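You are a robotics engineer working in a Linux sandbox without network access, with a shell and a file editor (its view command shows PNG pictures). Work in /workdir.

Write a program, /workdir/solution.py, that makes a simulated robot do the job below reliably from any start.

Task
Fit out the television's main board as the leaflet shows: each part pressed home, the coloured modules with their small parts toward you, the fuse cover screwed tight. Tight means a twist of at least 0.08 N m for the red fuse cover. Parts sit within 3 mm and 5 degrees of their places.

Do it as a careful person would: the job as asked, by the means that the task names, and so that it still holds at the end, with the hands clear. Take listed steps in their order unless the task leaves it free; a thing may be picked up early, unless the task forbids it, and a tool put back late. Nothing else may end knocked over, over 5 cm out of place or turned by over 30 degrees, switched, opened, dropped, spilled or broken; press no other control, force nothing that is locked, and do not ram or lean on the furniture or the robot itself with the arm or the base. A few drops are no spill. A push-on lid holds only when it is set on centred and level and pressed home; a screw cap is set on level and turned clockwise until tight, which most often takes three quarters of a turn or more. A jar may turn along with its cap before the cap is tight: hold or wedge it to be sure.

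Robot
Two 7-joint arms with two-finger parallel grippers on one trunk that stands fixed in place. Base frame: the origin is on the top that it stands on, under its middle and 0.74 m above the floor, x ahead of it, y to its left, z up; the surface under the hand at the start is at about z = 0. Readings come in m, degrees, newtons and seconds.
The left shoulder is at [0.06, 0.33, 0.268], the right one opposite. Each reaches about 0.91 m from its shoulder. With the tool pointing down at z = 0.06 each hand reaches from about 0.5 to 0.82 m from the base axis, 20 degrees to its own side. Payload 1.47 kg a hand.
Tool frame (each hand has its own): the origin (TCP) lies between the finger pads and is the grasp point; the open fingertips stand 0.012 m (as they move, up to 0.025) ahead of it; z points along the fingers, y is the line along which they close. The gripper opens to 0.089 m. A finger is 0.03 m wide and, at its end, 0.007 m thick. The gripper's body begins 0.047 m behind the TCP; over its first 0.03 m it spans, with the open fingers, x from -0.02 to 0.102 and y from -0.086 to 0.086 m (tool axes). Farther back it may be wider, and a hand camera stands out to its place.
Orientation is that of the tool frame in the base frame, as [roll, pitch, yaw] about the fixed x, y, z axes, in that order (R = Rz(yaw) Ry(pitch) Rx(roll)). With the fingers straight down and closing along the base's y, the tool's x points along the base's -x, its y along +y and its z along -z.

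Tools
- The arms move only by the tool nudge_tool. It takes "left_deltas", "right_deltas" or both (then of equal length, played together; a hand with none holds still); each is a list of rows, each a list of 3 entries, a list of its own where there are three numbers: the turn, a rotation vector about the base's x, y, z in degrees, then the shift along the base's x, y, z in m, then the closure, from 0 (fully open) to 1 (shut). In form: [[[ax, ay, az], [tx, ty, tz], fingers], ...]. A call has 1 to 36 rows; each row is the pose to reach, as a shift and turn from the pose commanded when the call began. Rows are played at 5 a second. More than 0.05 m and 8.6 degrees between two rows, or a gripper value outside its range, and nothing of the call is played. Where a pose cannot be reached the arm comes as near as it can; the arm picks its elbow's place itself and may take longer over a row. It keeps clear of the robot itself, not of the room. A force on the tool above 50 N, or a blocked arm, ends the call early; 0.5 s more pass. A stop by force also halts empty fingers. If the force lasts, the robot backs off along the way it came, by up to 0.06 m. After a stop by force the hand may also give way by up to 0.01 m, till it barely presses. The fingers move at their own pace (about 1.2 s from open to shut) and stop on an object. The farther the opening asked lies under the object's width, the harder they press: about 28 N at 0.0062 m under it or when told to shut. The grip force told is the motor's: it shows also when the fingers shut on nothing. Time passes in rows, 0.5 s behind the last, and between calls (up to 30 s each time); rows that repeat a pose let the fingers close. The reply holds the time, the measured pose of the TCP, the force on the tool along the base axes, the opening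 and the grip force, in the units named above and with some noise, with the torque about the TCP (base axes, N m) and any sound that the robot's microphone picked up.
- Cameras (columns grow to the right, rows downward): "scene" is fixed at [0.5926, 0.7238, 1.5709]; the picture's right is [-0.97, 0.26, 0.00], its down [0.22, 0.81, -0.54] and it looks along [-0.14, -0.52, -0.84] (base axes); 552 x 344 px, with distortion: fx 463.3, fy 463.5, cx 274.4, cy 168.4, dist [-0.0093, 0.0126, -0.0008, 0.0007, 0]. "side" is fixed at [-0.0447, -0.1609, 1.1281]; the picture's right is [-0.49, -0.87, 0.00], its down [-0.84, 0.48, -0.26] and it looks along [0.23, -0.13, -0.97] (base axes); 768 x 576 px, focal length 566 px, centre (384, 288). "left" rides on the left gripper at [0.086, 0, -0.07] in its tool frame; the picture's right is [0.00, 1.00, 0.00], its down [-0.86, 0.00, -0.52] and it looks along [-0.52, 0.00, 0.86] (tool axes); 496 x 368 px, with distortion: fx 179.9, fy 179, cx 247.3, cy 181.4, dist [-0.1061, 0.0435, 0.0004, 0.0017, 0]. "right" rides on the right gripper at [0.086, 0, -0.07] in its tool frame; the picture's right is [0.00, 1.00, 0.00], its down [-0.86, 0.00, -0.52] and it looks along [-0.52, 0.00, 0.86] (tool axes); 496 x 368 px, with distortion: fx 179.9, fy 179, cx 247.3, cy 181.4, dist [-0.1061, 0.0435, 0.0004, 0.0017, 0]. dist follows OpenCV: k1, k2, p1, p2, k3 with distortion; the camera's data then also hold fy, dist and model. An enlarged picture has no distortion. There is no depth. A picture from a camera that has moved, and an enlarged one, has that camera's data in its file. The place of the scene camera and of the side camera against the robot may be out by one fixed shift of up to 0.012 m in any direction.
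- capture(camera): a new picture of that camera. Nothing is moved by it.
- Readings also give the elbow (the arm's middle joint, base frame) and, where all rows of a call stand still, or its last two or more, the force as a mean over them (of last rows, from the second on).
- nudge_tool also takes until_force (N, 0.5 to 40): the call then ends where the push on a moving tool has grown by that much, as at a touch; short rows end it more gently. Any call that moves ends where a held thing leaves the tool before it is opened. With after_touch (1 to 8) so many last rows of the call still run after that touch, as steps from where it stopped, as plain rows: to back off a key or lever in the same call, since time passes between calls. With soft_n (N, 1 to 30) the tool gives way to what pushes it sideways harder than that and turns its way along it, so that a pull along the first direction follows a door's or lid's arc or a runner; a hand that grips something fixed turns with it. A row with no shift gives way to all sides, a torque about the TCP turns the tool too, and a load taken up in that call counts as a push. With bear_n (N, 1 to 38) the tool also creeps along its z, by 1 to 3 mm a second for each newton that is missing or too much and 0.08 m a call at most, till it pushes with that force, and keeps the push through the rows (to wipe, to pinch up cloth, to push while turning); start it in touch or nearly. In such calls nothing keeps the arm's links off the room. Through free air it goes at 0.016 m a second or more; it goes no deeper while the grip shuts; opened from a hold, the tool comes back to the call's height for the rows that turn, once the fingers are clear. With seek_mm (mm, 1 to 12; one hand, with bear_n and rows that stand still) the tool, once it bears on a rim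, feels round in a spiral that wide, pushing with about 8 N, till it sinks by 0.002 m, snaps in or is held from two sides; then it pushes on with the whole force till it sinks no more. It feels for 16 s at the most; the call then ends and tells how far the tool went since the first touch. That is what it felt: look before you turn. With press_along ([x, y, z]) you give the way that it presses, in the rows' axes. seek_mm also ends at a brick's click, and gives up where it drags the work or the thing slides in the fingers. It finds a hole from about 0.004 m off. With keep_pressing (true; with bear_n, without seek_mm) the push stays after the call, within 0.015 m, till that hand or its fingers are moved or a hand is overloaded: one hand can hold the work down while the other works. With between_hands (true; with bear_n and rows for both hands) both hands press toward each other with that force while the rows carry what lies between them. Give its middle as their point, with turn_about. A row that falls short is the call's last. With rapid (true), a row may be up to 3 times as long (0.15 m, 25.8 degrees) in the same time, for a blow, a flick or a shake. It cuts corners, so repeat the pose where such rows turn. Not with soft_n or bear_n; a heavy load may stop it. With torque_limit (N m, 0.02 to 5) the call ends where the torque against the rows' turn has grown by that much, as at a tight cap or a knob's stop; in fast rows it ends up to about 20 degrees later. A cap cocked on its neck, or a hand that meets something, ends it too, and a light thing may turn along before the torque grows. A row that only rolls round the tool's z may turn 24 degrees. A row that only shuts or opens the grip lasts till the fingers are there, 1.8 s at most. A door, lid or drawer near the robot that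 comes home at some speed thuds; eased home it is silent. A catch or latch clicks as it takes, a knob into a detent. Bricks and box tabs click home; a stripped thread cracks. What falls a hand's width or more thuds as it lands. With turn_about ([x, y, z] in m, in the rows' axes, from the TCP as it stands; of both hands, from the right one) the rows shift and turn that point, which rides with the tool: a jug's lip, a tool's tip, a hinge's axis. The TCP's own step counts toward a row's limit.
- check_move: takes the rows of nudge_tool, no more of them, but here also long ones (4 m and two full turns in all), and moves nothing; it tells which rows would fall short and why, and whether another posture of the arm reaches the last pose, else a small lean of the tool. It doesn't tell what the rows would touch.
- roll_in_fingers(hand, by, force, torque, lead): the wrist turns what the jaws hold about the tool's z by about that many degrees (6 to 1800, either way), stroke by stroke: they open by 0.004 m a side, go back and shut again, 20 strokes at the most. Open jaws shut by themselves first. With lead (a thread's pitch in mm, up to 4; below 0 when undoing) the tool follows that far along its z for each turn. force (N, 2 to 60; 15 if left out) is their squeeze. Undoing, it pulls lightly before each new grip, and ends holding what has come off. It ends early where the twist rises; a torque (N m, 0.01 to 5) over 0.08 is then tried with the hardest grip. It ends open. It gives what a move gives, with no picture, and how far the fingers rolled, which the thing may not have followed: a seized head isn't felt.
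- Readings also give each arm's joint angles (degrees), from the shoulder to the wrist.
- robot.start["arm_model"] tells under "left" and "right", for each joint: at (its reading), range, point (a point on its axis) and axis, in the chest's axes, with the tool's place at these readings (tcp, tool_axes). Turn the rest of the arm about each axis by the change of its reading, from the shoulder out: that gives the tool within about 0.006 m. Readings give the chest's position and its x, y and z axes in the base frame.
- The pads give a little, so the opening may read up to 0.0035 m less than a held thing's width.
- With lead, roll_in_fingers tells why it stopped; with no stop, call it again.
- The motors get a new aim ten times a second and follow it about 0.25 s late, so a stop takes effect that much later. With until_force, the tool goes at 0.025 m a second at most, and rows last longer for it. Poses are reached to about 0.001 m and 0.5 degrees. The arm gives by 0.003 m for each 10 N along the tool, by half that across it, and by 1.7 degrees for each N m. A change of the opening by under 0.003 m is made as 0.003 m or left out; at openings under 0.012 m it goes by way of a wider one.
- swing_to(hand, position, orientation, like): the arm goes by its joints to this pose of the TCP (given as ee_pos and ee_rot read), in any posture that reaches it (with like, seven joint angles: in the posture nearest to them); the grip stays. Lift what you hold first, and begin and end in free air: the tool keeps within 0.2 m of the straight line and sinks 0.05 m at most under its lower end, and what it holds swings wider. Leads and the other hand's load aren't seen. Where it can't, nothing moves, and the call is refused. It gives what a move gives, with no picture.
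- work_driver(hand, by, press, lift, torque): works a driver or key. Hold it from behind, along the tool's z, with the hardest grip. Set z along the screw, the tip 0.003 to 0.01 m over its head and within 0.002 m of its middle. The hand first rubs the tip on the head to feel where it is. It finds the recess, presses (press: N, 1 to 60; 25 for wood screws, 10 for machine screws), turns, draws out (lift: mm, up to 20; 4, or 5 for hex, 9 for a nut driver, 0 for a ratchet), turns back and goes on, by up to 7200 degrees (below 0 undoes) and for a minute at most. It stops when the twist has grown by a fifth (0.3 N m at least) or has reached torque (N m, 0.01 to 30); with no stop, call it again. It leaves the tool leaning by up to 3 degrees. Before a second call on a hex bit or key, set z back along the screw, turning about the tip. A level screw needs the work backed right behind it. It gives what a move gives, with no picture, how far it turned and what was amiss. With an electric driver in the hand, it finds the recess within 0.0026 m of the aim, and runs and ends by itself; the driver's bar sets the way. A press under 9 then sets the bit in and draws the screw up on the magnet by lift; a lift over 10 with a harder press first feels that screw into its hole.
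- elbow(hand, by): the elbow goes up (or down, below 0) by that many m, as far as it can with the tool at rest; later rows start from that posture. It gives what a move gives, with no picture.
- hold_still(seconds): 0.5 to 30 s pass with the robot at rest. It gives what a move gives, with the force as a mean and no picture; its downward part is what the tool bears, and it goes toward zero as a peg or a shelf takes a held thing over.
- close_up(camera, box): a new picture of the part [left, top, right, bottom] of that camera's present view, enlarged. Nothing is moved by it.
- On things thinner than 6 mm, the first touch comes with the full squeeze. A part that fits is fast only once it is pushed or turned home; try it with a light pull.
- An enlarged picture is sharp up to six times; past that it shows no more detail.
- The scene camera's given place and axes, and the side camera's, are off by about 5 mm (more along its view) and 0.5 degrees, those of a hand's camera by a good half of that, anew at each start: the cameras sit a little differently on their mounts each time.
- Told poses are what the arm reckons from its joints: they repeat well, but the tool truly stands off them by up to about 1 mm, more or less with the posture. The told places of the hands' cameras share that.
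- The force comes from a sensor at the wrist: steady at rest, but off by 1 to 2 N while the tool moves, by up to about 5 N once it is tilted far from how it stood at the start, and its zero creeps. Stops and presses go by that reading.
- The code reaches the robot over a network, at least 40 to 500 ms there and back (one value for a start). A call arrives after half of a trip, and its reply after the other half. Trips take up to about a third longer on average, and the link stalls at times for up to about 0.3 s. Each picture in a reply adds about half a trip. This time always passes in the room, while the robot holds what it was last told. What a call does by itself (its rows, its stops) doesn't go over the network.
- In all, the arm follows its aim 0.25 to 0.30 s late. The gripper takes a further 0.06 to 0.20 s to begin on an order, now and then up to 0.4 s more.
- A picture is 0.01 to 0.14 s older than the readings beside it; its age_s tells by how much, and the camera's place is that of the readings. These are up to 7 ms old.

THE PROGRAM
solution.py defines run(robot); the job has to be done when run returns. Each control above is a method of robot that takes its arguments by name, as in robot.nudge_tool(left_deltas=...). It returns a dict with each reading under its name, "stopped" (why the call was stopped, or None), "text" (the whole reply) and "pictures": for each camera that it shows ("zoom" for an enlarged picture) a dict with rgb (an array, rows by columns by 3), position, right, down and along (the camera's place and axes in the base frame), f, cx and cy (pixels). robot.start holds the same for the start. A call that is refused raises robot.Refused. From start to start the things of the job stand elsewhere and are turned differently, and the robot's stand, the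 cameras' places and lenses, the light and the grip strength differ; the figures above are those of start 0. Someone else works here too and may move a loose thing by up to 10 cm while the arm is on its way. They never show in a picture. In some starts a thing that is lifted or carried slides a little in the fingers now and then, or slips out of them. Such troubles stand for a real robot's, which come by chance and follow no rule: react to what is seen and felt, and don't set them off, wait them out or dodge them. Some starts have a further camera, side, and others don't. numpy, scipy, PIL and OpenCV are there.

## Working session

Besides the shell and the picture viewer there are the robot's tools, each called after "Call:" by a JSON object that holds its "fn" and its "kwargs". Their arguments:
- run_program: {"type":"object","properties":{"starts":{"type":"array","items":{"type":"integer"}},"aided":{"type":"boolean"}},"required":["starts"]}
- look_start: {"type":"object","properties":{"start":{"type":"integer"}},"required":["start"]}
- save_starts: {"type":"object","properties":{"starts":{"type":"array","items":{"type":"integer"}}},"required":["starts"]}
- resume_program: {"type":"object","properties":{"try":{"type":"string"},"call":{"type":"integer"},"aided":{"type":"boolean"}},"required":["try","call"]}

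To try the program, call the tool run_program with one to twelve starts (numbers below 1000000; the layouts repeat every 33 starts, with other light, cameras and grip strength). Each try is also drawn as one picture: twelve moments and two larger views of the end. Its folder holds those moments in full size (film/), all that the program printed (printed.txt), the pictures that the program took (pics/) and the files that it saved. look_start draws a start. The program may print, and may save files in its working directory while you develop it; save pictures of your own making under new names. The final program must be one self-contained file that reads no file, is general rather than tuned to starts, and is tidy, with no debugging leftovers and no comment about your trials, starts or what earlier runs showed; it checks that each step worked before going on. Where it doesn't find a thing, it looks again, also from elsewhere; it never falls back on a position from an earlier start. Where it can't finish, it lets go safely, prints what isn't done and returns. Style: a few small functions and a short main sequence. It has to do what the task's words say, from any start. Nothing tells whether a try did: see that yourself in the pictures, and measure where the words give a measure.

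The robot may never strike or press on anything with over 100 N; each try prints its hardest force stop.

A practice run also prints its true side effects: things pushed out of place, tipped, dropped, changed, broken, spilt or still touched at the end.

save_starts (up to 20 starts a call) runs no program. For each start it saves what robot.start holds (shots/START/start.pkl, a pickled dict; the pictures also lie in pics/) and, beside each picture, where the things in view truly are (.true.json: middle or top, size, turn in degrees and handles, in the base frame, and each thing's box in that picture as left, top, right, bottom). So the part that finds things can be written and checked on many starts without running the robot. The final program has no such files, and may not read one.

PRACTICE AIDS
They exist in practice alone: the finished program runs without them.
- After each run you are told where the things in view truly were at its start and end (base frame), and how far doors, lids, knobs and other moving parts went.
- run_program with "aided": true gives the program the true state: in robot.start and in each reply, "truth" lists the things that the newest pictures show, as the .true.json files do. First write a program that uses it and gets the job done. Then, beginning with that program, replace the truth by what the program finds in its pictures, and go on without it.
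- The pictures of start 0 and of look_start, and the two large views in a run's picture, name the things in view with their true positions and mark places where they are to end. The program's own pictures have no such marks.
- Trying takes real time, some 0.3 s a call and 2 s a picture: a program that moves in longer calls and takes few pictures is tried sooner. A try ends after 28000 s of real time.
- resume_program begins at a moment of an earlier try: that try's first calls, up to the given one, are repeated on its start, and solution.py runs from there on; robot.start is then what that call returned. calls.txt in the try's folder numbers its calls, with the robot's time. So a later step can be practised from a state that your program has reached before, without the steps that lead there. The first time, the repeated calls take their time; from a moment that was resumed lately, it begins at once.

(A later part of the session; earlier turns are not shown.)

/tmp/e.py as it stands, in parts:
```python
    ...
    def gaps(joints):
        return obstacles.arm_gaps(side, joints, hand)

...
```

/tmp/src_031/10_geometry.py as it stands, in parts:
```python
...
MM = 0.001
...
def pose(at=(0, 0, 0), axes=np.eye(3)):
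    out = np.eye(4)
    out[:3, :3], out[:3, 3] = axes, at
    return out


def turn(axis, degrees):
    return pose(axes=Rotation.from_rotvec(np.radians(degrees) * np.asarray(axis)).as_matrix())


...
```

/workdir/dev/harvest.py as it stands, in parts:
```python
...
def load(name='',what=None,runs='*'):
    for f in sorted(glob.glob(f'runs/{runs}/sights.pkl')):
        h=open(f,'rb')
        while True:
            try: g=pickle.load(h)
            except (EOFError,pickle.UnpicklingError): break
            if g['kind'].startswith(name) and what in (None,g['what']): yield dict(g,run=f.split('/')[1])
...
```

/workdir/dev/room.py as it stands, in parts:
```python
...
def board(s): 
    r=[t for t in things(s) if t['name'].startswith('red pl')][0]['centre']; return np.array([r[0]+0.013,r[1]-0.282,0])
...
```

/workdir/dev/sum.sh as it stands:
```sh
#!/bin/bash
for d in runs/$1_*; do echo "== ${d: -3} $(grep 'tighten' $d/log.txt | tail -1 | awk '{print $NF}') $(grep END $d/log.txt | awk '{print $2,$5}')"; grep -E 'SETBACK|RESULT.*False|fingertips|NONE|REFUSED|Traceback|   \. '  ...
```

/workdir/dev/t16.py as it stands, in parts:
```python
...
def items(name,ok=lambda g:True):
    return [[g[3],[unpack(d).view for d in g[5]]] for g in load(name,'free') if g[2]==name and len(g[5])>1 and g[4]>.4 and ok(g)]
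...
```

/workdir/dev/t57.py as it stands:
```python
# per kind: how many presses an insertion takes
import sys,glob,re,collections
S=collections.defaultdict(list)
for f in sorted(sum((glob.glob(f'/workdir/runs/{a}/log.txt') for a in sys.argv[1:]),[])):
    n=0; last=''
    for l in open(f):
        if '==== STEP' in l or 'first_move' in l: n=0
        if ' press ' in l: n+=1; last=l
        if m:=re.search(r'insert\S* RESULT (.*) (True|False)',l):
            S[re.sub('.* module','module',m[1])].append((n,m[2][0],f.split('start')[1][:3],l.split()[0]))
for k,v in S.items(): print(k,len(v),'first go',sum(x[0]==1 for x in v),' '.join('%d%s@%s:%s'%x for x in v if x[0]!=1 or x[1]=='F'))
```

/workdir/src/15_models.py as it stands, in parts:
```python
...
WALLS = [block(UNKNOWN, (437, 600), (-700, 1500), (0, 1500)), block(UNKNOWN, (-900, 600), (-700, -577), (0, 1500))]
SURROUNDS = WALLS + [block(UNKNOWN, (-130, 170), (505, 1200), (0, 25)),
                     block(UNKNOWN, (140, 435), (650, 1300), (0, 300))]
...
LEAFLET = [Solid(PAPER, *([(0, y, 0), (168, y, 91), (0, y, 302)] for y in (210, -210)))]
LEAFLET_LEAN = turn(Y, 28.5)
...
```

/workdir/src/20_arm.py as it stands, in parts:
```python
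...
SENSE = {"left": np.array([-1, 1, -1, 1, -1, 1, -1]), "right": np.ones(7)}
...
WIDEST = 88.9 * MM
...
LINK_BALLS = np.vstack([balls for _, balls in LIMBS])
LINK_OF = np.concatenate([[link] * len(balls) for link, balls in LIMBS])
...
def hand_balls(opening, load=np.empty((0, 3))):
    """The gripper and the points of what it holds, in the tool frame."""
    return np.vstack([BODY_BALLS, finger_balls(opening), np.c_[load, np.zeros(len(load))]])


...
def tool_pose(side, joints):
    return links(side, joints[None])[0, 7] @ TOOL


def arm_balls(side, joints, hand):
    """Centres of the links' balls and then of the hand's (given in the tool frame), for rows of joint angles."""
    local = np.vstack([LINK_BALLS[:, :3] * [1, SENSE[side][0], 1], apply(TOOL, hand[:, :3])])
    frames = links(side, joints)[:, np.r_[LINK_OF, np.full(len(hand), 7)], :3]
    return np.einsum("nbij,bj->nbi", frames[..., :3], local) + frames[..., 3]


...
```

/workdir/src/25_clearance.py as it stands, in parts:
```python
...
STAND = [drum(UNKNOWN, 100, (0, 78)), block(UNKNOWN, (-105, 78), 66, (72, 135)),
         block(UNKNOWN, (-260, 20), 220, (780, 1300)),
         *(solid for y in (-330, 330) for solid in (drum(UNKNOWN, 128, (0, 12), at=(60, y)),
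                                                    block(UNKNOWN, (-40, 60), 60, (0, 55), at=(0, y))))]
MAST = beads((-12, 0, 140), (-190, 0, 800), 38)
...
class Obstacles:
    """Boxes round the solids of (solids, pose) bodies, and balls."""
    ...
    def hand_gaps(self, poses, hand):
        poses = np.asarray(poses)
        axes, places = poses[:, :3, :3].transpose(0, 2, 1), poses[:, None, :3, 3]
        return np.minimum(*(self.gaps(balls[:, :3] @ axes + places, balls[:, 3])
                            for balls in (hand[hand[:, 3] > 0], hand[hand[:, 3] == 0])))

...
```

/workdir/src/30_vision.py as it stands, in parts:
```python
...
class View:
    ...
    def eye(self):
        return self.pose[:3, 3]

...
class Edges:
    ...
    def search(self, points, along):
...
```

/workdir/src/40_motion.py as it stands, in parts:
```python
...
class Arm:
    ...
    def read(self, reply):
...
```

```bash
cd /workdir; bash dev/sum.sh 032 14; cat runs/032*/printed.txt
```

```text
== 462 True 3130 2921
== 463 True 3360 3092
 157 302 SETBACK the left arm didn't arrive: None
 159 305 SETBACK the left arm didn't arrive: None
 515 932 SETBACK the right arm didn't arrive: None
 751 1346 insert(4s) RESULT heat sink False
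 777 1390 press_with_fingertips True
1111 2058 SETBACK the right arm can't get there: no clear way
== 464 True 3348 3174
1681 2996 SETBACK the power transformer slipped out of the fingers
1749 3114 SETBACK the power transformer slipped out of the fingers
== 465 True 3375 3235
 407 671 SETBACK the flyback transformer isn't where it was
 797 1336 insert(4s) RESULT heat sink False
 823 1378 press_with_fingertips True
 914 1522 . nudge_tool stopped in row 3 (left hand): the force on the tool passed its limit at 50 []
1048 1787 . swing_to stopped (right hand): the force on the tool passed its limit at 55 N (the r []
1048 1787 SETBACK the right arm didn't arrive: stopped (right hand): the force on the tool passed its limit at 55 N (the readings 
1189 2097 . swing_to stopped (right hand): the force on the tool passed its limit at 50 N (the r []
1189 2097 SETBACK the right arm didn't arrive: stopped (right hand): the force on the tool passed its limit at 50 N (the readings 
1216 2151 . swing_to stopped (right hand): the force on the tool passed its limit at 50 N (the r []
1216 2151 SETBACK the right arm didn't arrive: stopped (right hand): the force on the tool passed its limit at 50 N (the readings 
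1243 2209 . swing_to stopped (right hand): the force on the tool passed its limit at 56 N (the r []
1243 2209 SETBACK the right arm didn't arrive: stopped (right hand): the force on the tool passed its limit at 56 N (the readings 
== 466 True 2981 2935
 664 1009 SETBACK the heat sink isn't where it was
1357 2157 SETBACK the relay slipped out of the fingers
1727 2808 SETBACK the power transformer slipped out of the fingers
== 467 True 3070 2912
 647 983 SETBACK the heat sink slipped out of the fingers
1163 1851 SETBACK the tuner slipped out of the fingers
1238 1971 SETBACK the tuner slipped out of the fingers
1460 2321 SETBACK the relay slipped out of the fingers
1566 2500 SETBACK the relay slipped out of the fingers
== 468 True 3702 3364
 420 759 SETBACK the flyback transformer slipped out of the fingers
 561 1021 SETBACK the left hand met something: stopped in row 3 (left hand): the force on the tool changed by as much as was asked
 567 1034 SETBACK the left hand met something: stopped in row 3 (left hand): the force on the tool changed by as much as was asked
 576 1054 SETBACK the left hand met something: stopped in row 3 (left hand): the force on the tool changed by as much as was asked
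 585 1074 SETBACK the left hand met something: stopped in row 4 (left hand): the force on the tool changed by as much as was asked
 591 1088 SETBACK the left hand met something: stopped in row 5 (left hand): the force on the tool changed by as much as was asked
 596 1097 SETBACK the heat sink can't be brought anywhere
 739 1343 SETBACK the heat sink slipped out of the fingers
 778 1414 SETBACK the heat sink isn't where it was
 957 1736 insert(4s) RESULT heat sink False
 982 1778 press_with_fingertips True
1273 2342 SETBACK the capacitor slipped out of the fingers
1348 2497 SETBACK the capacitor slipped out of the fingers
== 469 True 3158 2995
 766 1231 insert(4s) RESULT heat sink False
 791 1270 press_with_fingertips True
1147 1902 SETBACK the tuner isn't where it was
1184 1964 SETBACK the tuner isn't where it was
1218 2024 SETBACK the tuner isn't where it was
1587 2617 SETBACK the fuse cover isn't where it was
1698 2820 REFUSED swing_to it found no way there; nothing moved
1698 2820 SETBACK swing_to was refused: it found no way there; nothing moved
module 40 first go 40 
flyback transformer 8 first go 8 
heat sink 16 first go 12 2F@463:751 2F@465:797 2F@468:957 2F@469:766
shield can 16 first go 13 3T@463:921 3T@466:930 3T@468:1124
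capacitor 16 first go 16 
tuner 8 first go 8 
relay 16 first go 16 
fuse 8 first go 6 3T@466:1625 3T@468:1770
power transformer 8 first go 8 
nudge power tra 032466 z 114 moved   1 lands  18 [-178 -173]
nudge capacitor 032468 z  61 moved   0 lands  22 [ 218 -321]
nudge tuner     032467 z 107 moved   1 lands  50 [-135  236]
nudge relay     032467 z 106 moved   0 lands  60 [-224 -466]
swing capacitor 032468 z 148 moved  40 lands   2 [ 148 -212]
swing power tra 032464 z 132 moved  30 lands  14 [  32 -503]
swing flyback t 032468 z 110 moved   6 lands  15 [-182   -1]
swing tuner     032467 z 136 moved  32 lands  21 [-164   58]
swing power tra 032464 z 111 moved  33 lands  36 [  35 -495]
swing relay     032467 z 110 moved   0 lands  41 [-201 -404]
swing heat sink 032467 z 146 moved  28 lands  60 [30 29]
swing heat sink 032468 z 139 moved  48 lands 118 [-232 -241]
swing relay     032466 z 142 moved  15 lands 151 [-260  132]
```

```bash
cd /workdir; cat dev/t64.py; echo; sed -n '/^10[0-9][0-9]/p;/^11[6-9][0-9]/p;/^12[0-9][0-9]/p' runs/032_start465/log.txt | cut -c1-220
```

```text
# t64.py run calls (a-b): arguments and readings
from core import *
import re
run=sys.argv[1]; want=set()
for a in sys.argv[2:]: lo,*hi=map(int,a.split('-')); want|=set(range(lo,(hi or [lo])[0]+1))
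L=open(f'runs/{run}/log.txt').read(); b=np.array(re.findall(r'calibrate.*board \[(.*?)\]',L)[-1].split(),float); board=pose(b[:3]*MM)@turn(Z,b[5])
lf=board@pose(np.array(re.search(r'leaflet \[(.*?)\]',L)[1].split(),float)*MM)@LEAFLET_LEAN
G=dict(wall=Obstacles([(WALLS,board)],[]),rods=Obstacles([(SURROUNDS[2:],board)],[]),leaf=Obstacles([(LEAFLET,lf)],[]),stand=Obstacles([(STAND,np.eye(4))],MAST))
f=open(f'runs/{run}/rec.pkl','rb'); I=lambda v:np.round(v).astype(int)
for n in range(max(want)+1):
    name,kw,r=pickle.load(f)
    if n not in want or name=='close_up': continue
    s=kw.get('hand') or ('left' if 'left_deltas' in kw else 'right')
    if isinstance(r,str): print(n,s[0],'REFUSED',I(np.array(kw['position'])*1e3),I(kw['like']*SENSE[s])); continue
    q=np.array(r[s+'_joint angles'])*SENSE[s]; c=arm_balls(s,q[None],np.empty((0,4)))
    near={k:int(1e3*o.gaps(c[:,LINK_OF>=2],LINK_BALLS[LINK_OF>=2,3])[0]) for k,o in G.items()}
    print(n,name[:5],s[0],I(np.array(r[s+'_ee_pos'])*1e3),'q',I(q),'F',I(r[s+'_contact_force']),'o %.1f'%(r[s+'_opening']*1e3),{k:v for k,v in near.items() if v<39},('to %s'%I(kw['like']*SENSE[s]) if name=='swing_to' else 'by %s'%(np.array(kw[s+'_deltas'][-1][1])*1e3).round(1)) if r.get('stopped') else '',(r.get('stopped') or '')[20:60])

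1002  1667 press   nosnap 1.0:0 0.5:3 0.4:6 0.5:8 0.4:11 0.3:16 0.4:1 xy [ 0.1 -0.1] left [0.2 0.2 1.3]
1006  1671 looks_seated   True sup 0.85 misfit [0.5 0.3 0.1] 
1006  1671 insert(3s) RESULT shield can True
1006  1671 ==== STEP 10 capacitor
1017  1688 inspect capacitor [ 363 -801   13] ->  [ 363.2 -800.8   12.6] z[ 90 -44   1] y[-44 -90   0]  (cap:0.64)
1017  1688 first_move right stopovers 2 cost 0.9 lean 0/0 w 24.6 open 39/39 tool [19.2 -0.  20.9] to [ 349.2 -840.3   12.3]
1025  1724 take   sup 0.72 refined [ 0.3  0.3 -0.1 -0.6 -1.1  0. ] opening 24.8
1029  1730 check_hold   sup 0.68 0.69 change [ 0.8  0.1  0.5 -0.  -0.2  0. ] z[100   0   1] 
1033  1740 touch_down   by [-0.1 -0.5 -3.4] force [-0.1  0.   0.6] over floor 7.9
1045  1759 inspect capacitor [ 370 -840   13] ->  [ 369.9 -844.8   12.7] z[100   0   1] y[   0 -100    0]  (cap:0.64)
1045  1759 first_move right stopovers 1 cost 2.8 lean 30/60 w 24.6 open 39/39 tool [20.1  0.  32.5] to [ 290.2 -840.2    0. ]
1048  1787    . swing_to stopped (right hand): the force on the tool passed its limit at 55 N (the r []
1048  1787 SETBACK the right arm didn't arrive: stopped (right hand): the force on the tool passed its limit at 55 N (the readings are from after the stop); the commanded pose is now the measured one
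1048  1787 FORGET capacitor [ 370. -845.   13.] carry
1062  1807 inspect capacitor [ 370 -845   11] ->  [ 369.9 -845.2   12.5] z[100   0   1] y[   0 -100    0]  (cap:0.61)
1062  1807 survey(2s) missing [] fuse [ 287 -725   22]; power  [ 456 -629   18]; capaci [ 457 -791   12]; relay [ 167 -400    9]; fuse c [ 175 -481   14]; tuner [107  78   9]; relay [ 211 -708    9]; capaci [ 370 -845   
1072  1824 inspect capacitor [ 457 -791   12] ->  [ 457.5 -791.5   12.2] z[ 82 -57   0] y[-57 -82   0]  (cap:0.64)
1072  1824 first_move right stopovers 2 cost 1.2 lean 0/0 w 42.0 open 56/56 tool [17.1 -0.  20.9] to [ 459.7 -838.6   12.3]
1081  1861 take   sup 0.72 refined [ 0.   0.4  0.9 -0.2 -0.3 -0.4] opening 42.1
1087  1871 check_hold   sup 0.61 0.65 change [ 0.3 -0.2 -0.3 -0.3  0.   0.2] z[51 86 -1] 
1091  1881 touch_down   by [ 0.2 -0.5 -4.4] force [-0.1  0.2  0.3] over floor 8.1
1160  2041 line_up   sup 0.59 socket [-0.2 -0.1  0.2]
1163  2045 touch_down   by [ 0.   0.3 -4.1] force [-0.3  0.3  0. ] over floor 12.5
1172  2058 press   SNAP 9.5:6 8.9:9 4.3:0 1.8:-0 1.4:4 1.3:8 1.0:13 0.2:17 0.2:0 xy [-0.6  0.8] left [-0.5  0.3  0.4]
1176  2062 looks_seated   False sup 0.73 misfit [0.7 0.9 1.2] 
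1176  2062 insert(2s) RESULT capacitor True
1176  2062 ==== STEP 11 capacitor
1186  2078 inspect capacitor [ 370 -845   12] ->  [ 369.8 -845.1   12.5] z[100  -1   1] y[  -1 -100    0]  (cap:0.61)
1186  2078 first_move right stopovers 1 cost 2.8 lean 30/60 w 24.6 open 39/39 tool [20.1  0.  32.5] to [ 370.2 -840.3    0. ]
1189  2097    . swing_to stopped (right hand): the force on the tool passed its limit at 50 N (the r []
1189  2097 SETBACK the right arm didn't arrive: stopped (right hand): the force on the tool passed its limit at 50 N (the readings are from after the stop); the commanded pose is now the measured one
1189  2097 FORGET capacitor [ 370. -845.   12.] carry
1203  2117 inspect capacitor [ 370 -845   11] ->  [ 369.7 -845.3   12.6] z[100   0   1] y[   0 -100    0]  (cap:0.61)
1203  2117 survey(2s) missing [] fuse [ 287 -725   22]; power  [ 456 -629   18]; relay [ 167 -400    9]; fuse c [ 175 -481   14]; tuner [107  78   9]; relay [ 211 -708    9]; capaci [ 370 -845   13]
1213  2132 inspect capacitor [ 370 -845   13] ->  [ 369.8 -845.2   12.3] z[100   0   1] y[   0 -100    0]  (cap:0.56)
1213  2132 first_move right stopovers 1 cost 2.9 lean 30/60 w 24.6 open 39/39 tool [20.1  0.  32.5] to [ 350.2 -840.2    0. ]
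1216  2151    . swing_to stopped (right hand): the force on the tool passed its limit at 50 N (the r []
1216  2151 SETBACK the right arm didn't arrive: stopped (right hand): the force on the tool passed its limit at 50 N (the readings are from after the stop); the commanded pose is now the measured one
1216  2151 FORGET capacitor [ 370. -845.   12.] carry
1228  2169 inspect capacitor [ 369 -846   11] ->  [ 369.8 -845.1   12.6] z[100  -1   1] y[  -1 -100    0]  (cap:0.64)
1228  2169 survey(2s) missing [] fuse [ 287 -725   22]; power  [ 456 -629   18]; relay [ 167 -400    9]; fuse c [ 175 -481   14]; tuner [107  78   9]; relay [ 211 -708    9]; capaci [ 370 -845   13]
1239  2187 inspect capacitor [ 370 -845   13] ->  [ 369.9 -845.2   12.7] z[100   0   1] y[   0 -100    0]  (cap:0.65)
1239  2187 first_move right stopovers 1 cost 3.2 lean 30/60 w 24.6 open 39/39 tool [20.1  0.  32.5] to [ 330.2 -840.2    0. ]
1243  2209    . swing_to stopped (right hand): the force on the tool passed its limit at 56 N (the r []
1243  2209 SETBACK the right arm didn't arrive: stopped (right hand): the force on the tool passed its limit at 56 N (the readings are from after the stop); the commanded pose is now the measured one
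1243  2209 FORGET capacitor [ 370. -845.   13.] carry
1258  2230 inspect capacitor [ 371 -845   11] ->  [ 369.5 -845.3   12.2] z[100  -1   0] y[  -1 -100    0]  (cap:0.67)
1258  2230 survey(2s) missing [] fuse [ 287 -725   22]; power  [ 456 -629   18]; relay [ 167 -400    9]; fuse c [ 175 -481   14]; tuner [107  78   9]; relay [ 211 -708    9]; capaci [ 370 -845   12]
1268  2246 inspect capacitor [ 370 -845   12] ->  [ 369.9 -845.2   12.6] z[100  -1   1] y[  -1 -100    0]  (cap:0.55)
1268  2246 first_move right stopovers 1 cost 3.1 lean 30/60 w 24.6 open 39/39 tool [22.7  0.  34. ] to [ 410.2 -840.3    0. ]
1278  2277 take   sup 0.71 refined [ 0.4  0.2  1.1  0.   0.8 -0. ] opening 24.3
1285  2289 check_hold   sup 0.63 0.64 change [ 0.2  0.2  0.1 -0.1 -0.7 -0.1] z[ -1  -1 100] 
1289  2298 touch_down   by [-0.1 -0.1 -4.3] force [-0.1  0.   0.6] over floor 7.4
```

View /workdir/runs/032_start465/film.png

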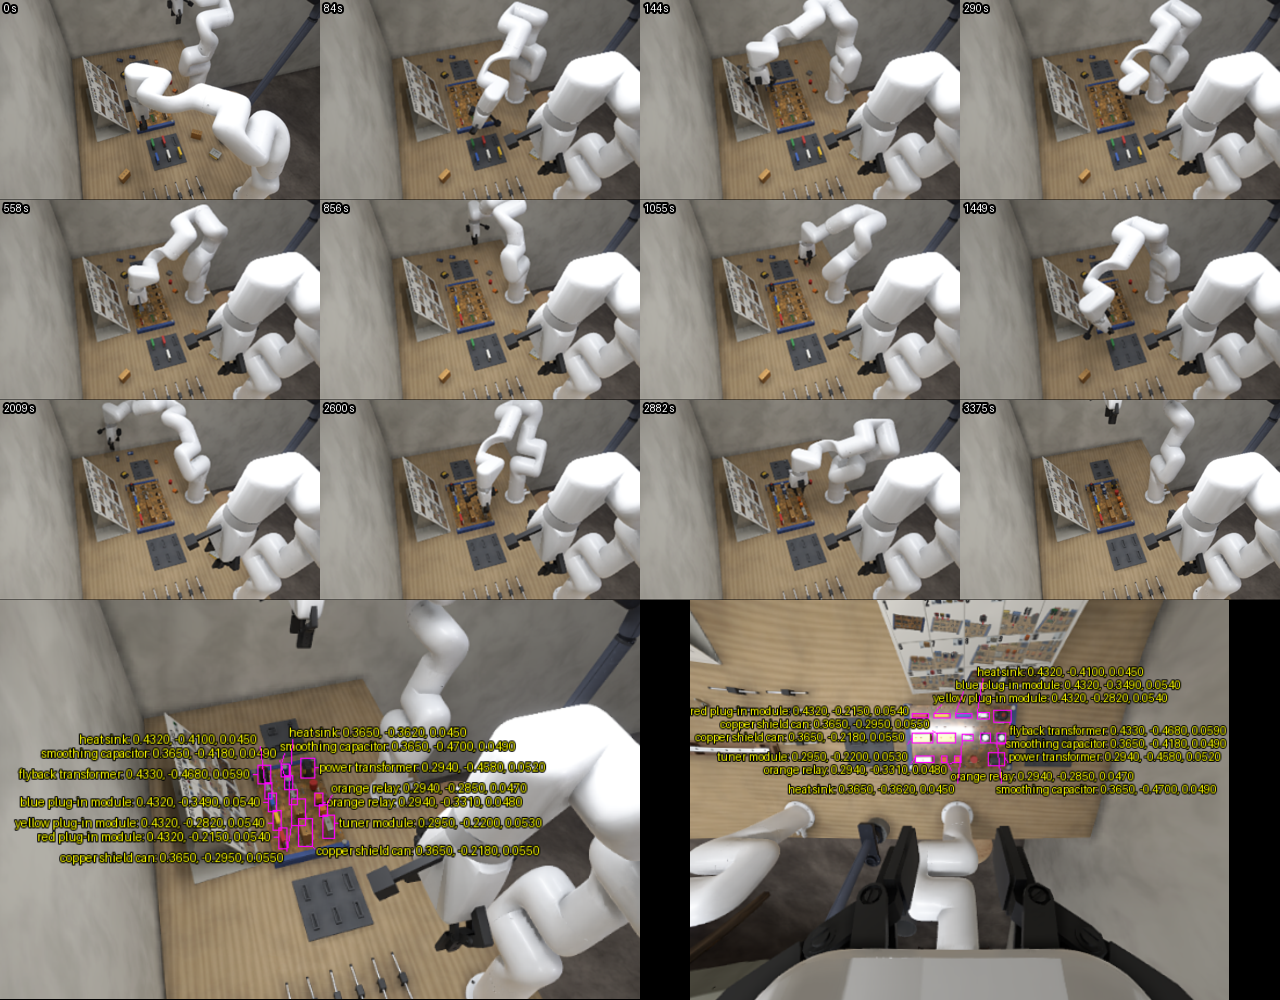

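```bash
cd /workdir; export OMP_NUM_THREADS=1; python3 dev/t64.py 032_start465 1044-1052 1185-1190 1213-1217 1240-1244 1268-1274; grep -n "calibrate" runs/032_start465/log.txt; python3 - <<'E'
import pickle
f=open('/workdir/runs/032_start465/rec.pkl','rb')
for n in range(1250):
    name,kw,r=pickle.load(f)
    if n in (1048,1189,1243): print(n,kw); print(r['text'][:900])
E
```

```text
1044 nudge r [ 359 -816  147] q [-58  19  -5 109  25  46 100] F [ 1 -1  1] o 88.8 {}  
1046 swing r [ 481 -698  209] q [-44  18  -5  98  21  66  52] F [ 1 -1  1] o 88.8 {}  
1047 swing r [ 440 -772  167] q [-44  34  -6  78   2  78   2] F [ 1 -1  1] o 88.8 {}  
1048 swing r [ 384 -840  148] q [-45  42  -5  71 -20  81 -42] F [-1  4  4] o 88.8 {} to [-46  50  -7  58 -17  91 -48] : the force on the tool passed its limit
1049 swing r [ 391 -813  202] q [-45  27  -6  86 -13  72 -78] F [ 1 -1  2] o 82.9 {}  
1050 swing r [ 389 -780  252] q [ -45   12   -7  100   -6   62 -114] F [ 1 -1  1] o 82.9 {}  
1051 swing r [ 296 -792  203] q [ -45   11  -19  108    4   62 -156] F [ 1 -1  1] o 82.9 {}  
1052 nudge r [ 296 -792  203] q [ -45   11  -19  108    4   62 -156] F [ 1 -1  1] o 88.8 {}  
1185 nudge r [ 325 -813  196] q [-61  12  -7 110  23  53 100] F [ 1 -1  0] o 88.8 {}  
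1187 swing r [ 486 -758  281] q [-45  26  -8  74  20  81  38] F [ 1 -1  0] o 88.8 {}  
1188 swing r [ 436 -801  200] q [-46  38  -6  66   0  86  -4] F [ 1 -1  0] o 88.8 {}  
1189 swing r [ 395 -833  157] q [-46  47  -6  60 -13  91 -35] F [-1  2  1] o 88.3 {'wall': 32} to [-46  50  -7  58 -17  91 -48] : the force on the tool passed its limit
1190 swing r [ 398 -710  204] q [-43  24  -2  88  -6  87 -46] F [ 1 -1  1] o 88.8 {}  
1214 swing r [ 348 -784  215] q [-39  23 -27  90  17  80  39] F [ 1 -1  0] o 88.8 {'wall': 38}  
1215 swing r [ 335 -758  250] q [-40  32 -21  71   3 104 -18] F [ 1 -2  1] o 88.8 {}  
1216 swing r [ 382 -835  155] q [-38  47 -19  64  -9  88 -48] F [-1  3  3] o 88.8 {} to [-39  51 -19  58  -9  90 -52] : the force on the tool passed its limit
1217 swing r [ 388 -812  178] q [-39  33 -17  81  -2  76 -98] F [ 0 -2  1] o 86.1 {}  
1240 swing r [ 363 -778  178] q [-40  20 -24 101  21  66  63] F [ 1 -1  0] o 88.8 {}  
1241 swing r [ 383 -744  163] q [-41  26 -17  92  13  78  29] F [ 1 -1  0] o 88.8 {}  
1242 swing r [ 381 -799  151] q [-41  39 -17  75   2  84 -11] F [ 1 -1  1] o 88.8 {'wall': 37}  
1243 swing r [ 381 -838  147] q [-37  44 -19  70 -10  82 -47] F [-1  4  4] o 88.8 {} to [-39  51 -19  58  -9  90 -52] : the force on the tool passed its limit
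1244 swing r [ 309 -751  200] q [-35  28 -19  87 -11  93  -7] F [ 1 -1  1] o 84.0 {}  
1269 swing r [ 531 -679  198] q [-37  34  -9  75  20  84  26] F [ 1 -1  0] o 88.8 {}  
1270 swing r [ 459 -768  159] q [-40  42 -11  66   4  87 -12] F [ 1 -1  1] o 88.8 {}  
1271 swing r [ 386 -839  147] q [-37  46 -20  67 -10  84 -50] F [-16  36   4] o 84.5 {}  
1272 nudge r [ 386 -839  147] q [-37  46 -20  67  -9  84 -49] F [-16  37   2] o 84.0 {}  
1274 nudge r [ 383 -845  145] q [-39  52 -19  57  -8  91 -52] F [ 0 -2  1] o 38.9 {'wall': 29}  
2:  26    42 calibrate(3s) left mount [ 0.6  2.7  0.7 -0.2 -0.  -0.3] board [ 361.1 -340.2   -0.6   -0.    -0.     0.1]
3:  40    66 calibrate(3s) right mount [ 1.8 -3.1 -2.9  0.   0.2  0.1] board [ 360.2 -340.3   -0.6   -0.    -0.    -0.2]
1048 {'hand': 'right', 'position': [0.3812488280186496, -0.8447952157326521, 0.1426271887325553], 'like': [-45.614609491503586, 50.17561618002483, -6.713114821778561, 58.21687362934756, -17.323701003176694, 91.24073148384241, -48.0], 'orientation': [179.95644562942695, 29.59351705925949, -0.1966874374726551]}
t: 1787.0
left_ee_pos: [0.3293, 0.3299, 0.6178]
left_ee_rot: [-179.8, -10.0, 0.0]
left_contact_force: [0.5, 0.2, -0.3]
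left_torque: [-0.04, 0.07, 0.02]
left_opening: 0.0392
left_gripper_force: 0.0
left_joint angles: [0.5, -20.0, -0.1, 68.1, -0.3, 122.0, 0.2]
left_elbow: [0.009, 0.3299, 0.5612]
right_ee_pos: [0.3844, -0.8404, 0.1482]
right_ee_rot: [173.4, 26.3, -3.4]
right_contact_force: [-1.1, 3.9, 4.2]
right_torque: [-0.34, -0.2, -0.07]
right_opening: 0.0888
right_gripper_force: 0.1
right_joint angles: [-45.2, 42.0, -5.4, 71.3, -20.1, 81.2, -42.2]
right_elbow: [0.2219, -0.5001, 0.4509]
chest position: [0.0001, -0.0001, 0.268]
chest axes: [[1.0, 0.0, 0.0], [0.0, 1.0, -0.0001], [0.0, 0.0001, 1.0]]
stops so far: 2, the hardest at 55 N
stopped (right hand): the force on the tool passed its limit at 55 N (the readings are from after the stop); the commanded pose is now the measured one
1189 {'hand': 'right', 'position': [0.38114795224027537, -0.8450715797359533, 0.1426766618703903], 'like': [-45.64298903538912, 50.21712414599, -6.7793529561923265, 58.119586833806295, -17.184406690873686, 91.25998048921281, -48.0], 'orientation': [179.973606948273, 29.505629844917877, -0.30054503544304434]}
t: 2097.1
left_ee_pos: [0.3293, 0.3299, 0.6178]
left_ee_rot: [-179.8, -10.0, 0.0]
left_contact_force: [0.7, 0.4, -0.3]
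left_torque: [-0.06, 0.08, 0.02]
left_opening: 0.0392
left_gripper_force: 0.1
left_joint angles: [0.5, -20.1, -0.1, 68.1, -0.3, 121.9, 0.2]
left_elbow: [0.0089, 0.3308, 0.5611]
right_ee_pos: [0.3954, -0.8327, 0.1566]
right_ee_rot: [176.4, 24.0, -14.5]
right_contact_force: [-1.2, 2.0, 1.3]
right_torque: [-0.07, -0.09, -0.21]
right_opening: 0.0883
right_gripper_force: 0.0
right_joint angles: [-46.5, 47.2, -5.6, 59.7, -12.8, 90.7, -35.4]
right_elbow: [0.2288, -0.515, 0.4289]
chest position: [-0.0, -0.0, 0.268]
chest axes: [[1.0, 0.0001, 0.0], [-0.0001, 1.0, 0.0], [0.0, 0.0, 1.0]]
stops so far: 3, the hardest at 55 N
stopped (right hand): the force on the tool passed its limit at 50 N (the readings are from after the stop); the commanded pose is now the measured one
1243 {'hand': 'right', 'position': [0.3811875992474369, -0.8452048960011788, 0.14267357906310574], 'like': [-39.294655242061765, 51.28537282237966, -18.788427301106594, 58.39051657958407, -8.755802877141434, 90.11120182615406, -52.0], 'orientation': [179.97574257409286, 29.511112240311252, -0.28081021444581267]}
t: 2209.0
left_ee_pos: [0.3293, 0.33, 0.6177]
left_ee_rot: [-179.8, -10.0, 0.0]
left_contact_force: [0.6, 0.2, -0.3]
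left_torque: [-0.02, 0.06, 0.02]
left_opening: 0.0392
left_gripper_force: 0.1
left_joint angles: [0.5, -20.1, -0.1, 68.1, -0.3, 122.0, 0.2]
left_elbow: [0.0089, 0.331, 0.5609]
right_ee_pos: [0.3807, -0.8383, 0.1472]
right_ee_rot: [174.7, 26.7, -4.1]
right_contact_force: [-0.8, 4.1, 3.8]
right_torque: [-0.4, -0.14, -0.08]
right_opening: 0.0888
right_gripper_force: 0.0
right_joint angles: [-36.8, 44.0, -19.3, 70.4, -10.2, 81.5, -47.0]
right_elbow: [0.2412, -0.4869, 0.4449]
chest position: [-0.0, -0.0001, 0.268]
chest axes: [[1.0, 0.0, 0.0], [0.0, 1.0, -0.0001], [0.0, 0.0001, 1.0]]
stops so far: 5, the hardest at 56 N
stopped (right hand): the force on the tool passed its limit at 56 N (the readings are from after the stop); the commanded pose is now the measured one
```

```bash
cd /workdir; export OMP_NUM_THREADS=1; cat dev/core.py; cat > dev/t70.py <<'E'
# t70.py runs: least gaps of hand (as open as it read) and links to wall / leaflet / stand at every call; side forces at rest
from core import *
import re,glob
for d in sorted(sum((glob.glob(f'runs/{a}') for a in sys.argv[1:]),[])):
    L=open(d+'/log.txt').read(); b=np.array(re.findall(r'calibrate.*board \[(.*?)\]',L)[-1].split(),float); board=pose(b[:3]*MM)@turn(Z,b[5])
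    lf=board@pose(np.array(re.search(r'leaflet \[(.*?)\]',L)[1].split(),float)*MM)@LEAFLET_LEAN
    G=dict(wall=Obstacles([(WALLS,board)],[]),rods=Obstacles([(SURROUNDS[2:],board)],[]),leaf=Obstacles([(LEAFLET,lf)],[]),stand=Obstacles([(STAND,np.eye(4))],MAST))
    f=open(d+'/rec.pkl','rb'); n=-1; out=[]
    while True:
        try: name,kw,r=pickle.load(f); n+=1
        except EOFError: break
        if name in('close_up','start') or isinstance(r,str): continue
        s=kw.get('hand') or ('left' if 'left_deltas' in kw else 'right')
        q=np.array(r[s+'_joint angles'])*SENSE[s]; T=tool_pose(s,q); hand=hand_balls(round(min(max(r[s+'_opening'],0),WIDEST),3))
        c=arm_balls(s,q[None],np.empty((0,4)))
        for k,o in G.items():
            g=o.hand_gaps([T],hand)[0]; l=o.gaps(c[:,LINK_OF>=2],LINK_BALLS[LINK_OF>=2,3])[0]
            if g<2*MM: out.append('%d%s:%s%.0f(o%.0f)'%(n,name[0],k[0],g*1e3,r[s+'_opening']*1e3))
            if l<2*MM: out.append('%d%s:LINK%s%.0f'%(n,name[0],k[0],l*1e3))
        if name=='swing_to' and np.linalg.norm(r[s+'_contact_force'])>8: out.append('%d:F%.0f'%(n,np.linalg.norm(r[s+'_contact_force'])))
    print(d[5:],' '.join(out[:24]))
E
python3 dev/t70.py '029*' '031*' '032*'; sed -n '/^ 5[3-9][0-9]/p;/^ 6[0-4][0-9]/p' runs/032_start468/log.txt | cut -c1-220; python3 dev/t64.py 032_start468 550-600
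```

```text
import glob,json,pickle,sys,time
sys.path.insert(0,'/workdir/dev')
for _f in sorted(glob.glob('/workdir/src/[0-8]*.py')): exec(compile(open(_f).read(),_f,'exec'))
from mont import mont
np.set_printoptions(precision=2,suppress=True,linewidth=200)
def pic(f):
    d=json.load(open(f[:-4]+'.json')); d['rgb']=cv2.imread(f)[...,::-1].copy(); return d
def draw(view,bodies,K=2,others=(),crop=None):
    sight=Sight(view,list(others))
    im=cv2.resize(view.rgb[...,::-1].astype(np.uint8),None,fx=K,fy=K,interpolation=cv2.INTER_CUBIC); allp=[]
    for solids,T in bodies:
        e=Edges(sight,solids,T,1); p,w=e.points,e.weight
        uv=(view.project(apply(T,p))+0.5)*K-0.5; allp+=list(uv)
        for q,ww in zip(uv,w): cv2.circle(im,tuple(int(round(c*16)) for c in q),14,(0,255,0) if ww>.7 else (255,0,255),-1,cv2.LINE_AA,4)
    if crop and allp:
        lo=np.maximum(np.min(allp,0)-crop,0).astype(int); hi=(np.max(allp,0)+crop).astype(int); im=im[lo[1]:hi[1],lo[0]:hi[0]]
    return im
def fit_dims(make,dims,items,sig=3.0,reaches=(2,1,1,0.6),fixed=(),leeway=None,verbose=True):
    """items: list of [T,views]; make(dims)->solids. Joint fit of dims and each item's pose."""
    keys=[k for k in dims if k not in fixed]; dims=dict(dims); d0=dict(dims); n=len(keys)
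    leeway=spread([5,5,0.3],[.1,.1,5]) if leeway is None else leeway; leeway=leeway.diagonal(); T0=[it[0] for it in items]
    for reach in reaches:
        base=make(dims); pert=[make({**dims,k:dims[k]+1e-3}) for k in keys]; rows=[]
        for ii,(T,views) in enumerate(items):
            for v in views:
                eye=apply(inverse(T),v.eye)
                def pts(solids):
                    out=[]
                    for s,b in zip(solids,base):
                        if s.edges.shape!=b.edges.shape: s=b
                        o=s.outline(eye); ob=b.outline(eye)
                        if len(o[0])!=len(ob[0]): o=ob
                        out.append(o[0]+o[1])
                    return np.concatenate(out)
                allp=pts(base); v.sight=getattr(v,'sight',None) or Sight(v,list(getattr(v,'others',()))); e=Edges(v.sight,base,T,reach); p,w=e.points,e.weight
                if len(p)<5: continue
                from scipy.spatial import cKDTree
                idx=cKDTree(allp).query(p)[1]
                width,pix,nor,where,st=e.width,e.pixels,e.normal,e.where,e.strength
                J=np.zeros((len(p),n+6*len(items)))
                for j in range(n):
                    ch=[i for i,(s,b) in enumerate(zip(pert[j],base)) if s.edges.shape!=b.edges.shape or s.bevel!=b.bevel or not np.array_equal(s.edges,b.edges)]
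                    if ch: J[:,j]=((v.project(apply(T,pts([pert[j][i] if i in ch else base[i] for i in range(len(base))])[idx]))-pix)*nor).sum(1)/1e-3
                for j in range(6): J[:,n+6*ii+j]=((v.project(apply(displaced(T,np.eye(6)[j]*1e-6),p))-pix)*nor).sum(1)/1e-6
                rows.append((J,where,st,w,width))
        x=np.zeros(n+6*len(items)); pw=np.r_[np.full(n,sig),np.tile(leeway,len(items))]**-2.
        xp=np.r_[[d0[k]-dims[k] for k in keys],np.concatenate([step_between(it[0],t0) for it,t0 in zip(items,T0)])]
        for narrow in (.6,.5,.4,.35,.3,.3,.3,.3):
            A=np.diag(pw); b=pw*(xp-x); fs=0;tt=0
            for J,where,st,w,width in rows:
                sg=max(.7,narrow*width); miss=where-(J@x)[:,None]; sh=st*np.exp(-.5*(miss/sg)**2); su=sh.sum(1); m=(sh*miss).sum(1)/(su+1e-9); tr=w*su/(su+.15)/(2*sg)**2
                A+=J.T@(J*tr[:,None]); b+=J.T@(m*tr); fs+=w@sh.max(1); tt+=w.sum()
            x+=np.linalg.solve(A,b)
        for j,k in enumerate(keys): dims[k]+=x[j]
        for ii,it in enumerate(items): it[0]=displaced(it[0],x[n+6*ii:n+6*ii+6])
    sd=np.sqrt(np.diag(np.linalg.inv(A)))
    if verbose: print('support %.2f'%(fs/tt),' '.join('%s=%.2f%s'%(k,dims[k],'?' if sd[j]>0.3 else '') for j,k in enumerate(keys)))
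    return dims
def dataset(run):
    d=pickle.load(open(run+'/data.pkl','rb'))
    for v in d['views']: v['pic']['rgb']=cv2.imdecode(v['pic']['rgb'],1)
    return d
class Cam:
    def __init__(s,wood,mount=np.eye(4)): s.wood,s.mount,s.offset=wood,mount,np.zeros(3)
029_start446 843s:l-2(o89) 1381s:w2(o89) 1448s:w-2(o86) 1448:F24 1449n:w-2(o86)
029_start447 1068s:LINKw-5 1069n:LINKw-5
029_start448 151s:LINKw-5 152n:LINKw-4
029_start449 1452s:LINKw-3 1560s:LINKw-10 1561n:LINKw-10 1846s:LINKw-1 1847s:LINKw-6 1848n:LINKw-6
029_start450 241s:l1(o89) 242n:l1(o89)
029_start451 1683n:LINKw2
029_start452 982s:w-1(o86) 982:F14 983n:w-1(o86)
029_start453 640s:w-1(o88) 641n:w-1(o88)
031_start454 
031_start455 1031s:w-2(o86) 1031:F16 1032n:w-2(o86)
031_start456 1356s:w0(o89) 1357n:w1(o89)
031_start457 
031_start458 649s:w-2(o87) 649:F16 650n:w-2(o87)
031_start459 439n:s2(o60)
031_start460 
031_start461 1930n:l2(o37) 1931n:l1(o23)
032_start462 
032_start463 
032_start464 
032_start465 402s:l-1(o88) 403n:l-2(o88) 1048s:w-4(o89) 1189s:w-1(o88) 1216s:w-3(o89) 1243s:w-4(o89) 1271s:w-3(o84) 1271:F40 1272n:w-3(o84) 1306s:w-3(o88) 1306:F13 1307n:w-3(o88)
032_start466 1305s:s2(o68) 1408n:s2(o36) 1642s:w-3(o88) 1643n:w-3(o88)
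032_start467 
032_start468 
032_start469 660s:w-3(o88) 660:F15 661n:w-3(o87)
 537   972 inspect(2s) heat sink [240 -35  11] ->  [239.7 -34.4   9.9] z[ 95 -31   0] y[-31 -95   0]  (hea:0.57)
 537   972 first_move left stopovers 2 cost 4.6 lean 30/30 w 32.0 open 39/46 tool [24.7 -0.  -4.2] to [170.   23.4   9. ]
 550   998 take   sup 0.68 refined [-1.   0.   0.2 -0.4 -0.9  0.1] opening 31.9
 559  1014 check_hold   sup 0.21 0.33 change [-0.6 -0.1  0.3 -0.1 -0.8  0. ] z[  0 100   1] 
 561  1021 SETBACK the left hand met something: stopped in row 3 (left hand): the force on the tool changed by as much as was asked; the commanded pose now lies on the row's line, as far along as the tool got
 561  1021 move_on left stopovers 2 cost 0.4 lean 30/29 w 32.0 open 0/46 tool [24.2 -0.2 -4.3] to [170.   43.4   9. ]
 565  1028 check_hold   sup 0.21 0.27 change [-0.1 -0.4  0.8 -0.1 -2.2  0.1] z[  0 100   3] 
 567  1034 SETBACK the left hand met something: stopped in row 3 (left hand): the force on the tool changed by as much as was asked; the commanded pose now lies on the row's line, as far along as the tool got
 567  1034 move_on left stopovers 2 cost 1.1 lean 29/27 w 32.0 open 0/46 tool [25.  -0.6 -3.8] to [ 154.8 -171.1    9. ]
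 574  1047 check_hold   sup 0.16 0.25 change [ 0.2  0.6  0.1 -0.1 -0.4  0.3] z[ 86 -51   1] 
 576  1054 SETBACK the left hand met something: stopped in row 3 (left hand): the force on the tool changed by as much as was asked; the commanded pose now lies on the row's line, as far along as the tool got
 576  1054 move_on(2s) left stopovers 2 cost 0.8 lean 27/27 w 32.0 open 0/46 tool [25.2 -0.1 -3.5] to [170.   23.4   9. ]
 583  1067 check_hold   sup 0.20 0.22 change [-0.2 -0.2 -0.   0.2 -0.1  0.1] z[  1 100   0] 
 585  1074 SETBACK the left hand met something: stopped in row 4 (left hand): the force on the tool changed by as much as was asked; the commanded pose now lies on the row's line, as far along as the tool got
 585  1074 move_on left stopovers 2 cost 0.4 lean 27/26 w 32.0 open 0/46 tool [25.1 -0.2 -3.6] to [190.   43.4   9. ]
 589  1081 check_hold   sup 0.17 0.23 change [-0.1 -0.3 -0.  -0.5 -0.   0.2] z[  0 100   0] 
 591  1088 SETBACK the left hand met something: stopped in row 5 (left hand): the force on the tool changed by as much as was asked; the commanded pose now lies on the row's line, as far along as the tool got
 591  1088 move_on left stopovers 2 cost 0.5 lean 27/26 w 32.0 open 0/46 tool [25.  -0.7 -3.6] to [ 186.6 -139.6    9. ]
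 593  1092 touch_down   by [ 0.   0.  -1.7] force [-0.2 -0.1 -0.2] over floor 42.9
 596  1097 SETBACK the heat sink can't be brought anywhere
 596  1097 FORGET heat sink [190.  60.  18.] carry
 613  1121 inspect(2s) heat sink [189  57   8] ->  [190.8  55.6   9.8] z[  0 100   1] y[100   0   1]  (hea:0.58)
 613  1121 survey(2s) missing [] green  [407 343  32]; white  [348 428  32]; fuse [ 287 -324   23]; shield [516 153  28]; relay [131 -52  10]; heat s [ 512 -189   10]; fuse c [ 430 -261   14]; capaci [ 579 -258   13]; re
 620  1132 inspect(2s) heat sink [ 512 -189   10] ->  [ 511.8 -189.1   10.2] z[-100   -9    1] y[ -9 100   0]  (hea:0.67)
 620  1132 first_move left stopovers 1 cost 2.5 lean 30/60 w 32.0 open 46/46 tool [22.5  0.  30. ] to [ 169.5 -159.6    0. ]
 631  1156 take   sup 0.52 refined [-1.   0.1  0.5 -0.5 -1.5  0.1] opening 31.9
 640  1169 check_hold   sup 0.48 0.52 change [-0.9  0.8 -0.5 -0.2 -2.   0.1] z[ -4   0 100] 
 644  1180 touch_down   by [ 0.7 -0.1 -3.7] force [0.1 0.  0.5] over floor 8.2
550 nudge l [218 -28  34] q [ 14  95 -89 154 121 108  64] F [1 0 0] o 31.9 {'stand': 33}  
551 nudge l [218  -7  35] q [ 18  94 -89 158 120 108  64] F [1 0 0] o 31.9 {'stand': 33}  
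552 nudge l [218  -7 141] q [  14   94 -112  154  101  118   67] F [1 0 0] o 31.9 {}  
553 swing l [203   6 151] q [  12   81 -114  147   84  112   54] F [1 0 0] o 31.9 {}  
554 swing l [191  21 147] q [  10   75 -112  142   73  112   40] F [1 0 0] o 31.9 {}  
555 swing l [184  33 143] q [   9   68 -108  137   64  110   25] F [1 0 0] o 31.9 {}  
556 swing l [177  39 136] q [   7   62 -102  133   56  106    9] F [1 0 0] o 31.9 {}  
557 swing l [173  34 126] q [  5  49 -94 129  46  97  -4] F [1 0 0] o 31.9 {}  
558 swing l [170  19 107] q [  1  44 -85 126  40  90 -20] F [0 0 0] o 31.9 {}  
560 nudge l [170  20 106] q [  1  44 -85 126  40  89 -20] F [1 0 0] o 31.9 {}  
561 nudge l [170  19  53] q [ -4  46 -76 128  46  82 -22] F [1 0 0] o 31.9 {} by [  0.   -0.6 -68. ] ft hand): the force on the tool changed 
562 nudge l [170  20 107] q [  2  42 -85 127  40  88 -19] F [1 0 0] o 31.9 {}  
563 swing l [170  30 112] q [  5  42 -88 129  39  88 -19] F [1 0 0] o 31.9 {}  
564 swing l [169  40 106] q [  7  42 -89 131  40  87 -19] F [1 0 0] o 31.9 {}  
566 nudge l [169  40 107] q [  9  42 -90 132  40  86 -20] F [1 0 0] o 31.9 {}  
567 nudge l [170  39  51] q [  3  44 -80 134  46  79 -22] F [1 0 0] o 31.9 {} by [  0.2   0.2 -67.7] ft hand): the force on the tool changed 
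568 nudge l [169  39 106] q [ 10  41 -91 133  40  85 -19] F [1 0 0] o 31.9 {}  
569 swing l [178 -13 128] q [ 16  28 -96 134  37  70   5] F [1 0 0] o 31.9 {}  
570 swing l [179 -62 134] q [ 18  15 -99 135  34  55  29] F [1 0 0] o 31.9 {}  
571 swing l [ 174 -105  127] q [  26   -4 -107  136   21   38   59] F [1 0 0] o 31.9 {}  
572 swing l [ 163 -143  118] q [  39  -11 -121  135   22   29   80] F [1 0 0] o 31.9 {}  
573 swing l [ 152 -168  106] q [  43  -16 -127  133   24   23  102] F [1 0 0] o 31.9 {}  
575 nudge l [ 152 -168  106] q [  44  -16 -128  133   23   24  102] F [1 0 0] o 31.9 {}  
576 nudge l [ 153 -167   48] q [  50  -26 -134  134   18   13  103] F [1 1 0] o 31.9 {'stand': 32} by [ -0.1  -0.8 -66.4] ft hand): the force on the tool changed 
577 nudge l [ 152 -168  106] q [  43  -16 -127  133   23   23  103] F [1 0 0] o 31.9 {}  
578 swing l [ 157 -147  114] q [  38  -13 -121  134   17   28   83] F [1 0 0] o 31.9 {}  
579 swing l [ 164 -107  128] q [  29   -1 -110  137   22   37   58] F [1 0 0] o 31.9 {}  
580 swing l [172 -75 129] q [ 10  15 -91 134  33  53  29] F [1 0 0] o 31.9 {}  
581 swing l [174 -30 126] q [ 10  30 -92 131  38  70   4] F [1 0 0] o 31.9 {}  
582 swing l [169  20 106] q [  4  41 -87 129  40  85 -20] F [ 1 -1  0] o 31.9 {}  
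584 nudge l [169  20 106] q [  6  41 -88 130  40  85 -19] F [ 1 -1  0] o 31.9 {}  
585 nudge l [171  20  48] q [ -2  44 -77 131  46  78 -22] F [1 0 0] o 31.9 {} by [  0.8   0.1 -67.2] ft hand): the force on the tool changed 
586 nudge l [169  20 107] q [  5  40 -87 130  39  84 -19] F [1 0 0] o 31.9 {}  
587 swing l [178  30 116] q [  9  41 -91 130  40  86 -18] F [1 0 0] o 31.9 {}  
588 swing l [188  40 119] q [ 13  45 -93 131  43  90 -19] F [1 0 0] o 31.9 {}  
590 nudge l [189  40 118] q [ 13  45 -94 132  43  89 -20] F [ 1 -1  0] o 31.9 {}  
591 nudge l [190  40  44] q [  4  48 -80 133  51  81 -22] F [1 0 0] o 31.9 {} by [  0.4   0.1 -79. ] ft hand): the force on the tool changed 
592 nudge l [190  40  43] q [  4  48 -79 133  51  81 -22] F [1 0 0] o 31.9 {} by [  0.    0.  -44.6] ft hand): the force on the tool changed 
593 nudge l [190  40  43] q [  4  48 -79 133  51  81 -22] F [1 0 0] o 31.9 {}  
594 nudge l [190  40  43] q [  4  48 -79 133  51  81 -22] F [1 0 0] o 31.9 {}  
595 nudge l [190  40  43] q [  4  48 -79 133  51  81 -22] F [1 0 0] o 40.0 {}  
596 nudge l [188  39 140] q [ 14  43 -96 130  40  92 -18] F [1 0 0] o 40.0 {}  
597 swing l [207  62 148] q [ 11  24 -87 127  28  90 -27] F [ 1 -1  0] o 40.0 {}  
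598 swing l [225  70 176] q [  8  10 -77 124  18  92 -38] F [ 1 -1  0] o 40.0 {}  
599 swing l [199  45 161] q [ -8  -8 -59 132   0  77 -60] F [1 0 0] o 40.0 {}  
600 swing l [205  -1 203] q [-21 -26 -42 140 -19  62 -80] F [0 0 0] o 40.0 {}  
```

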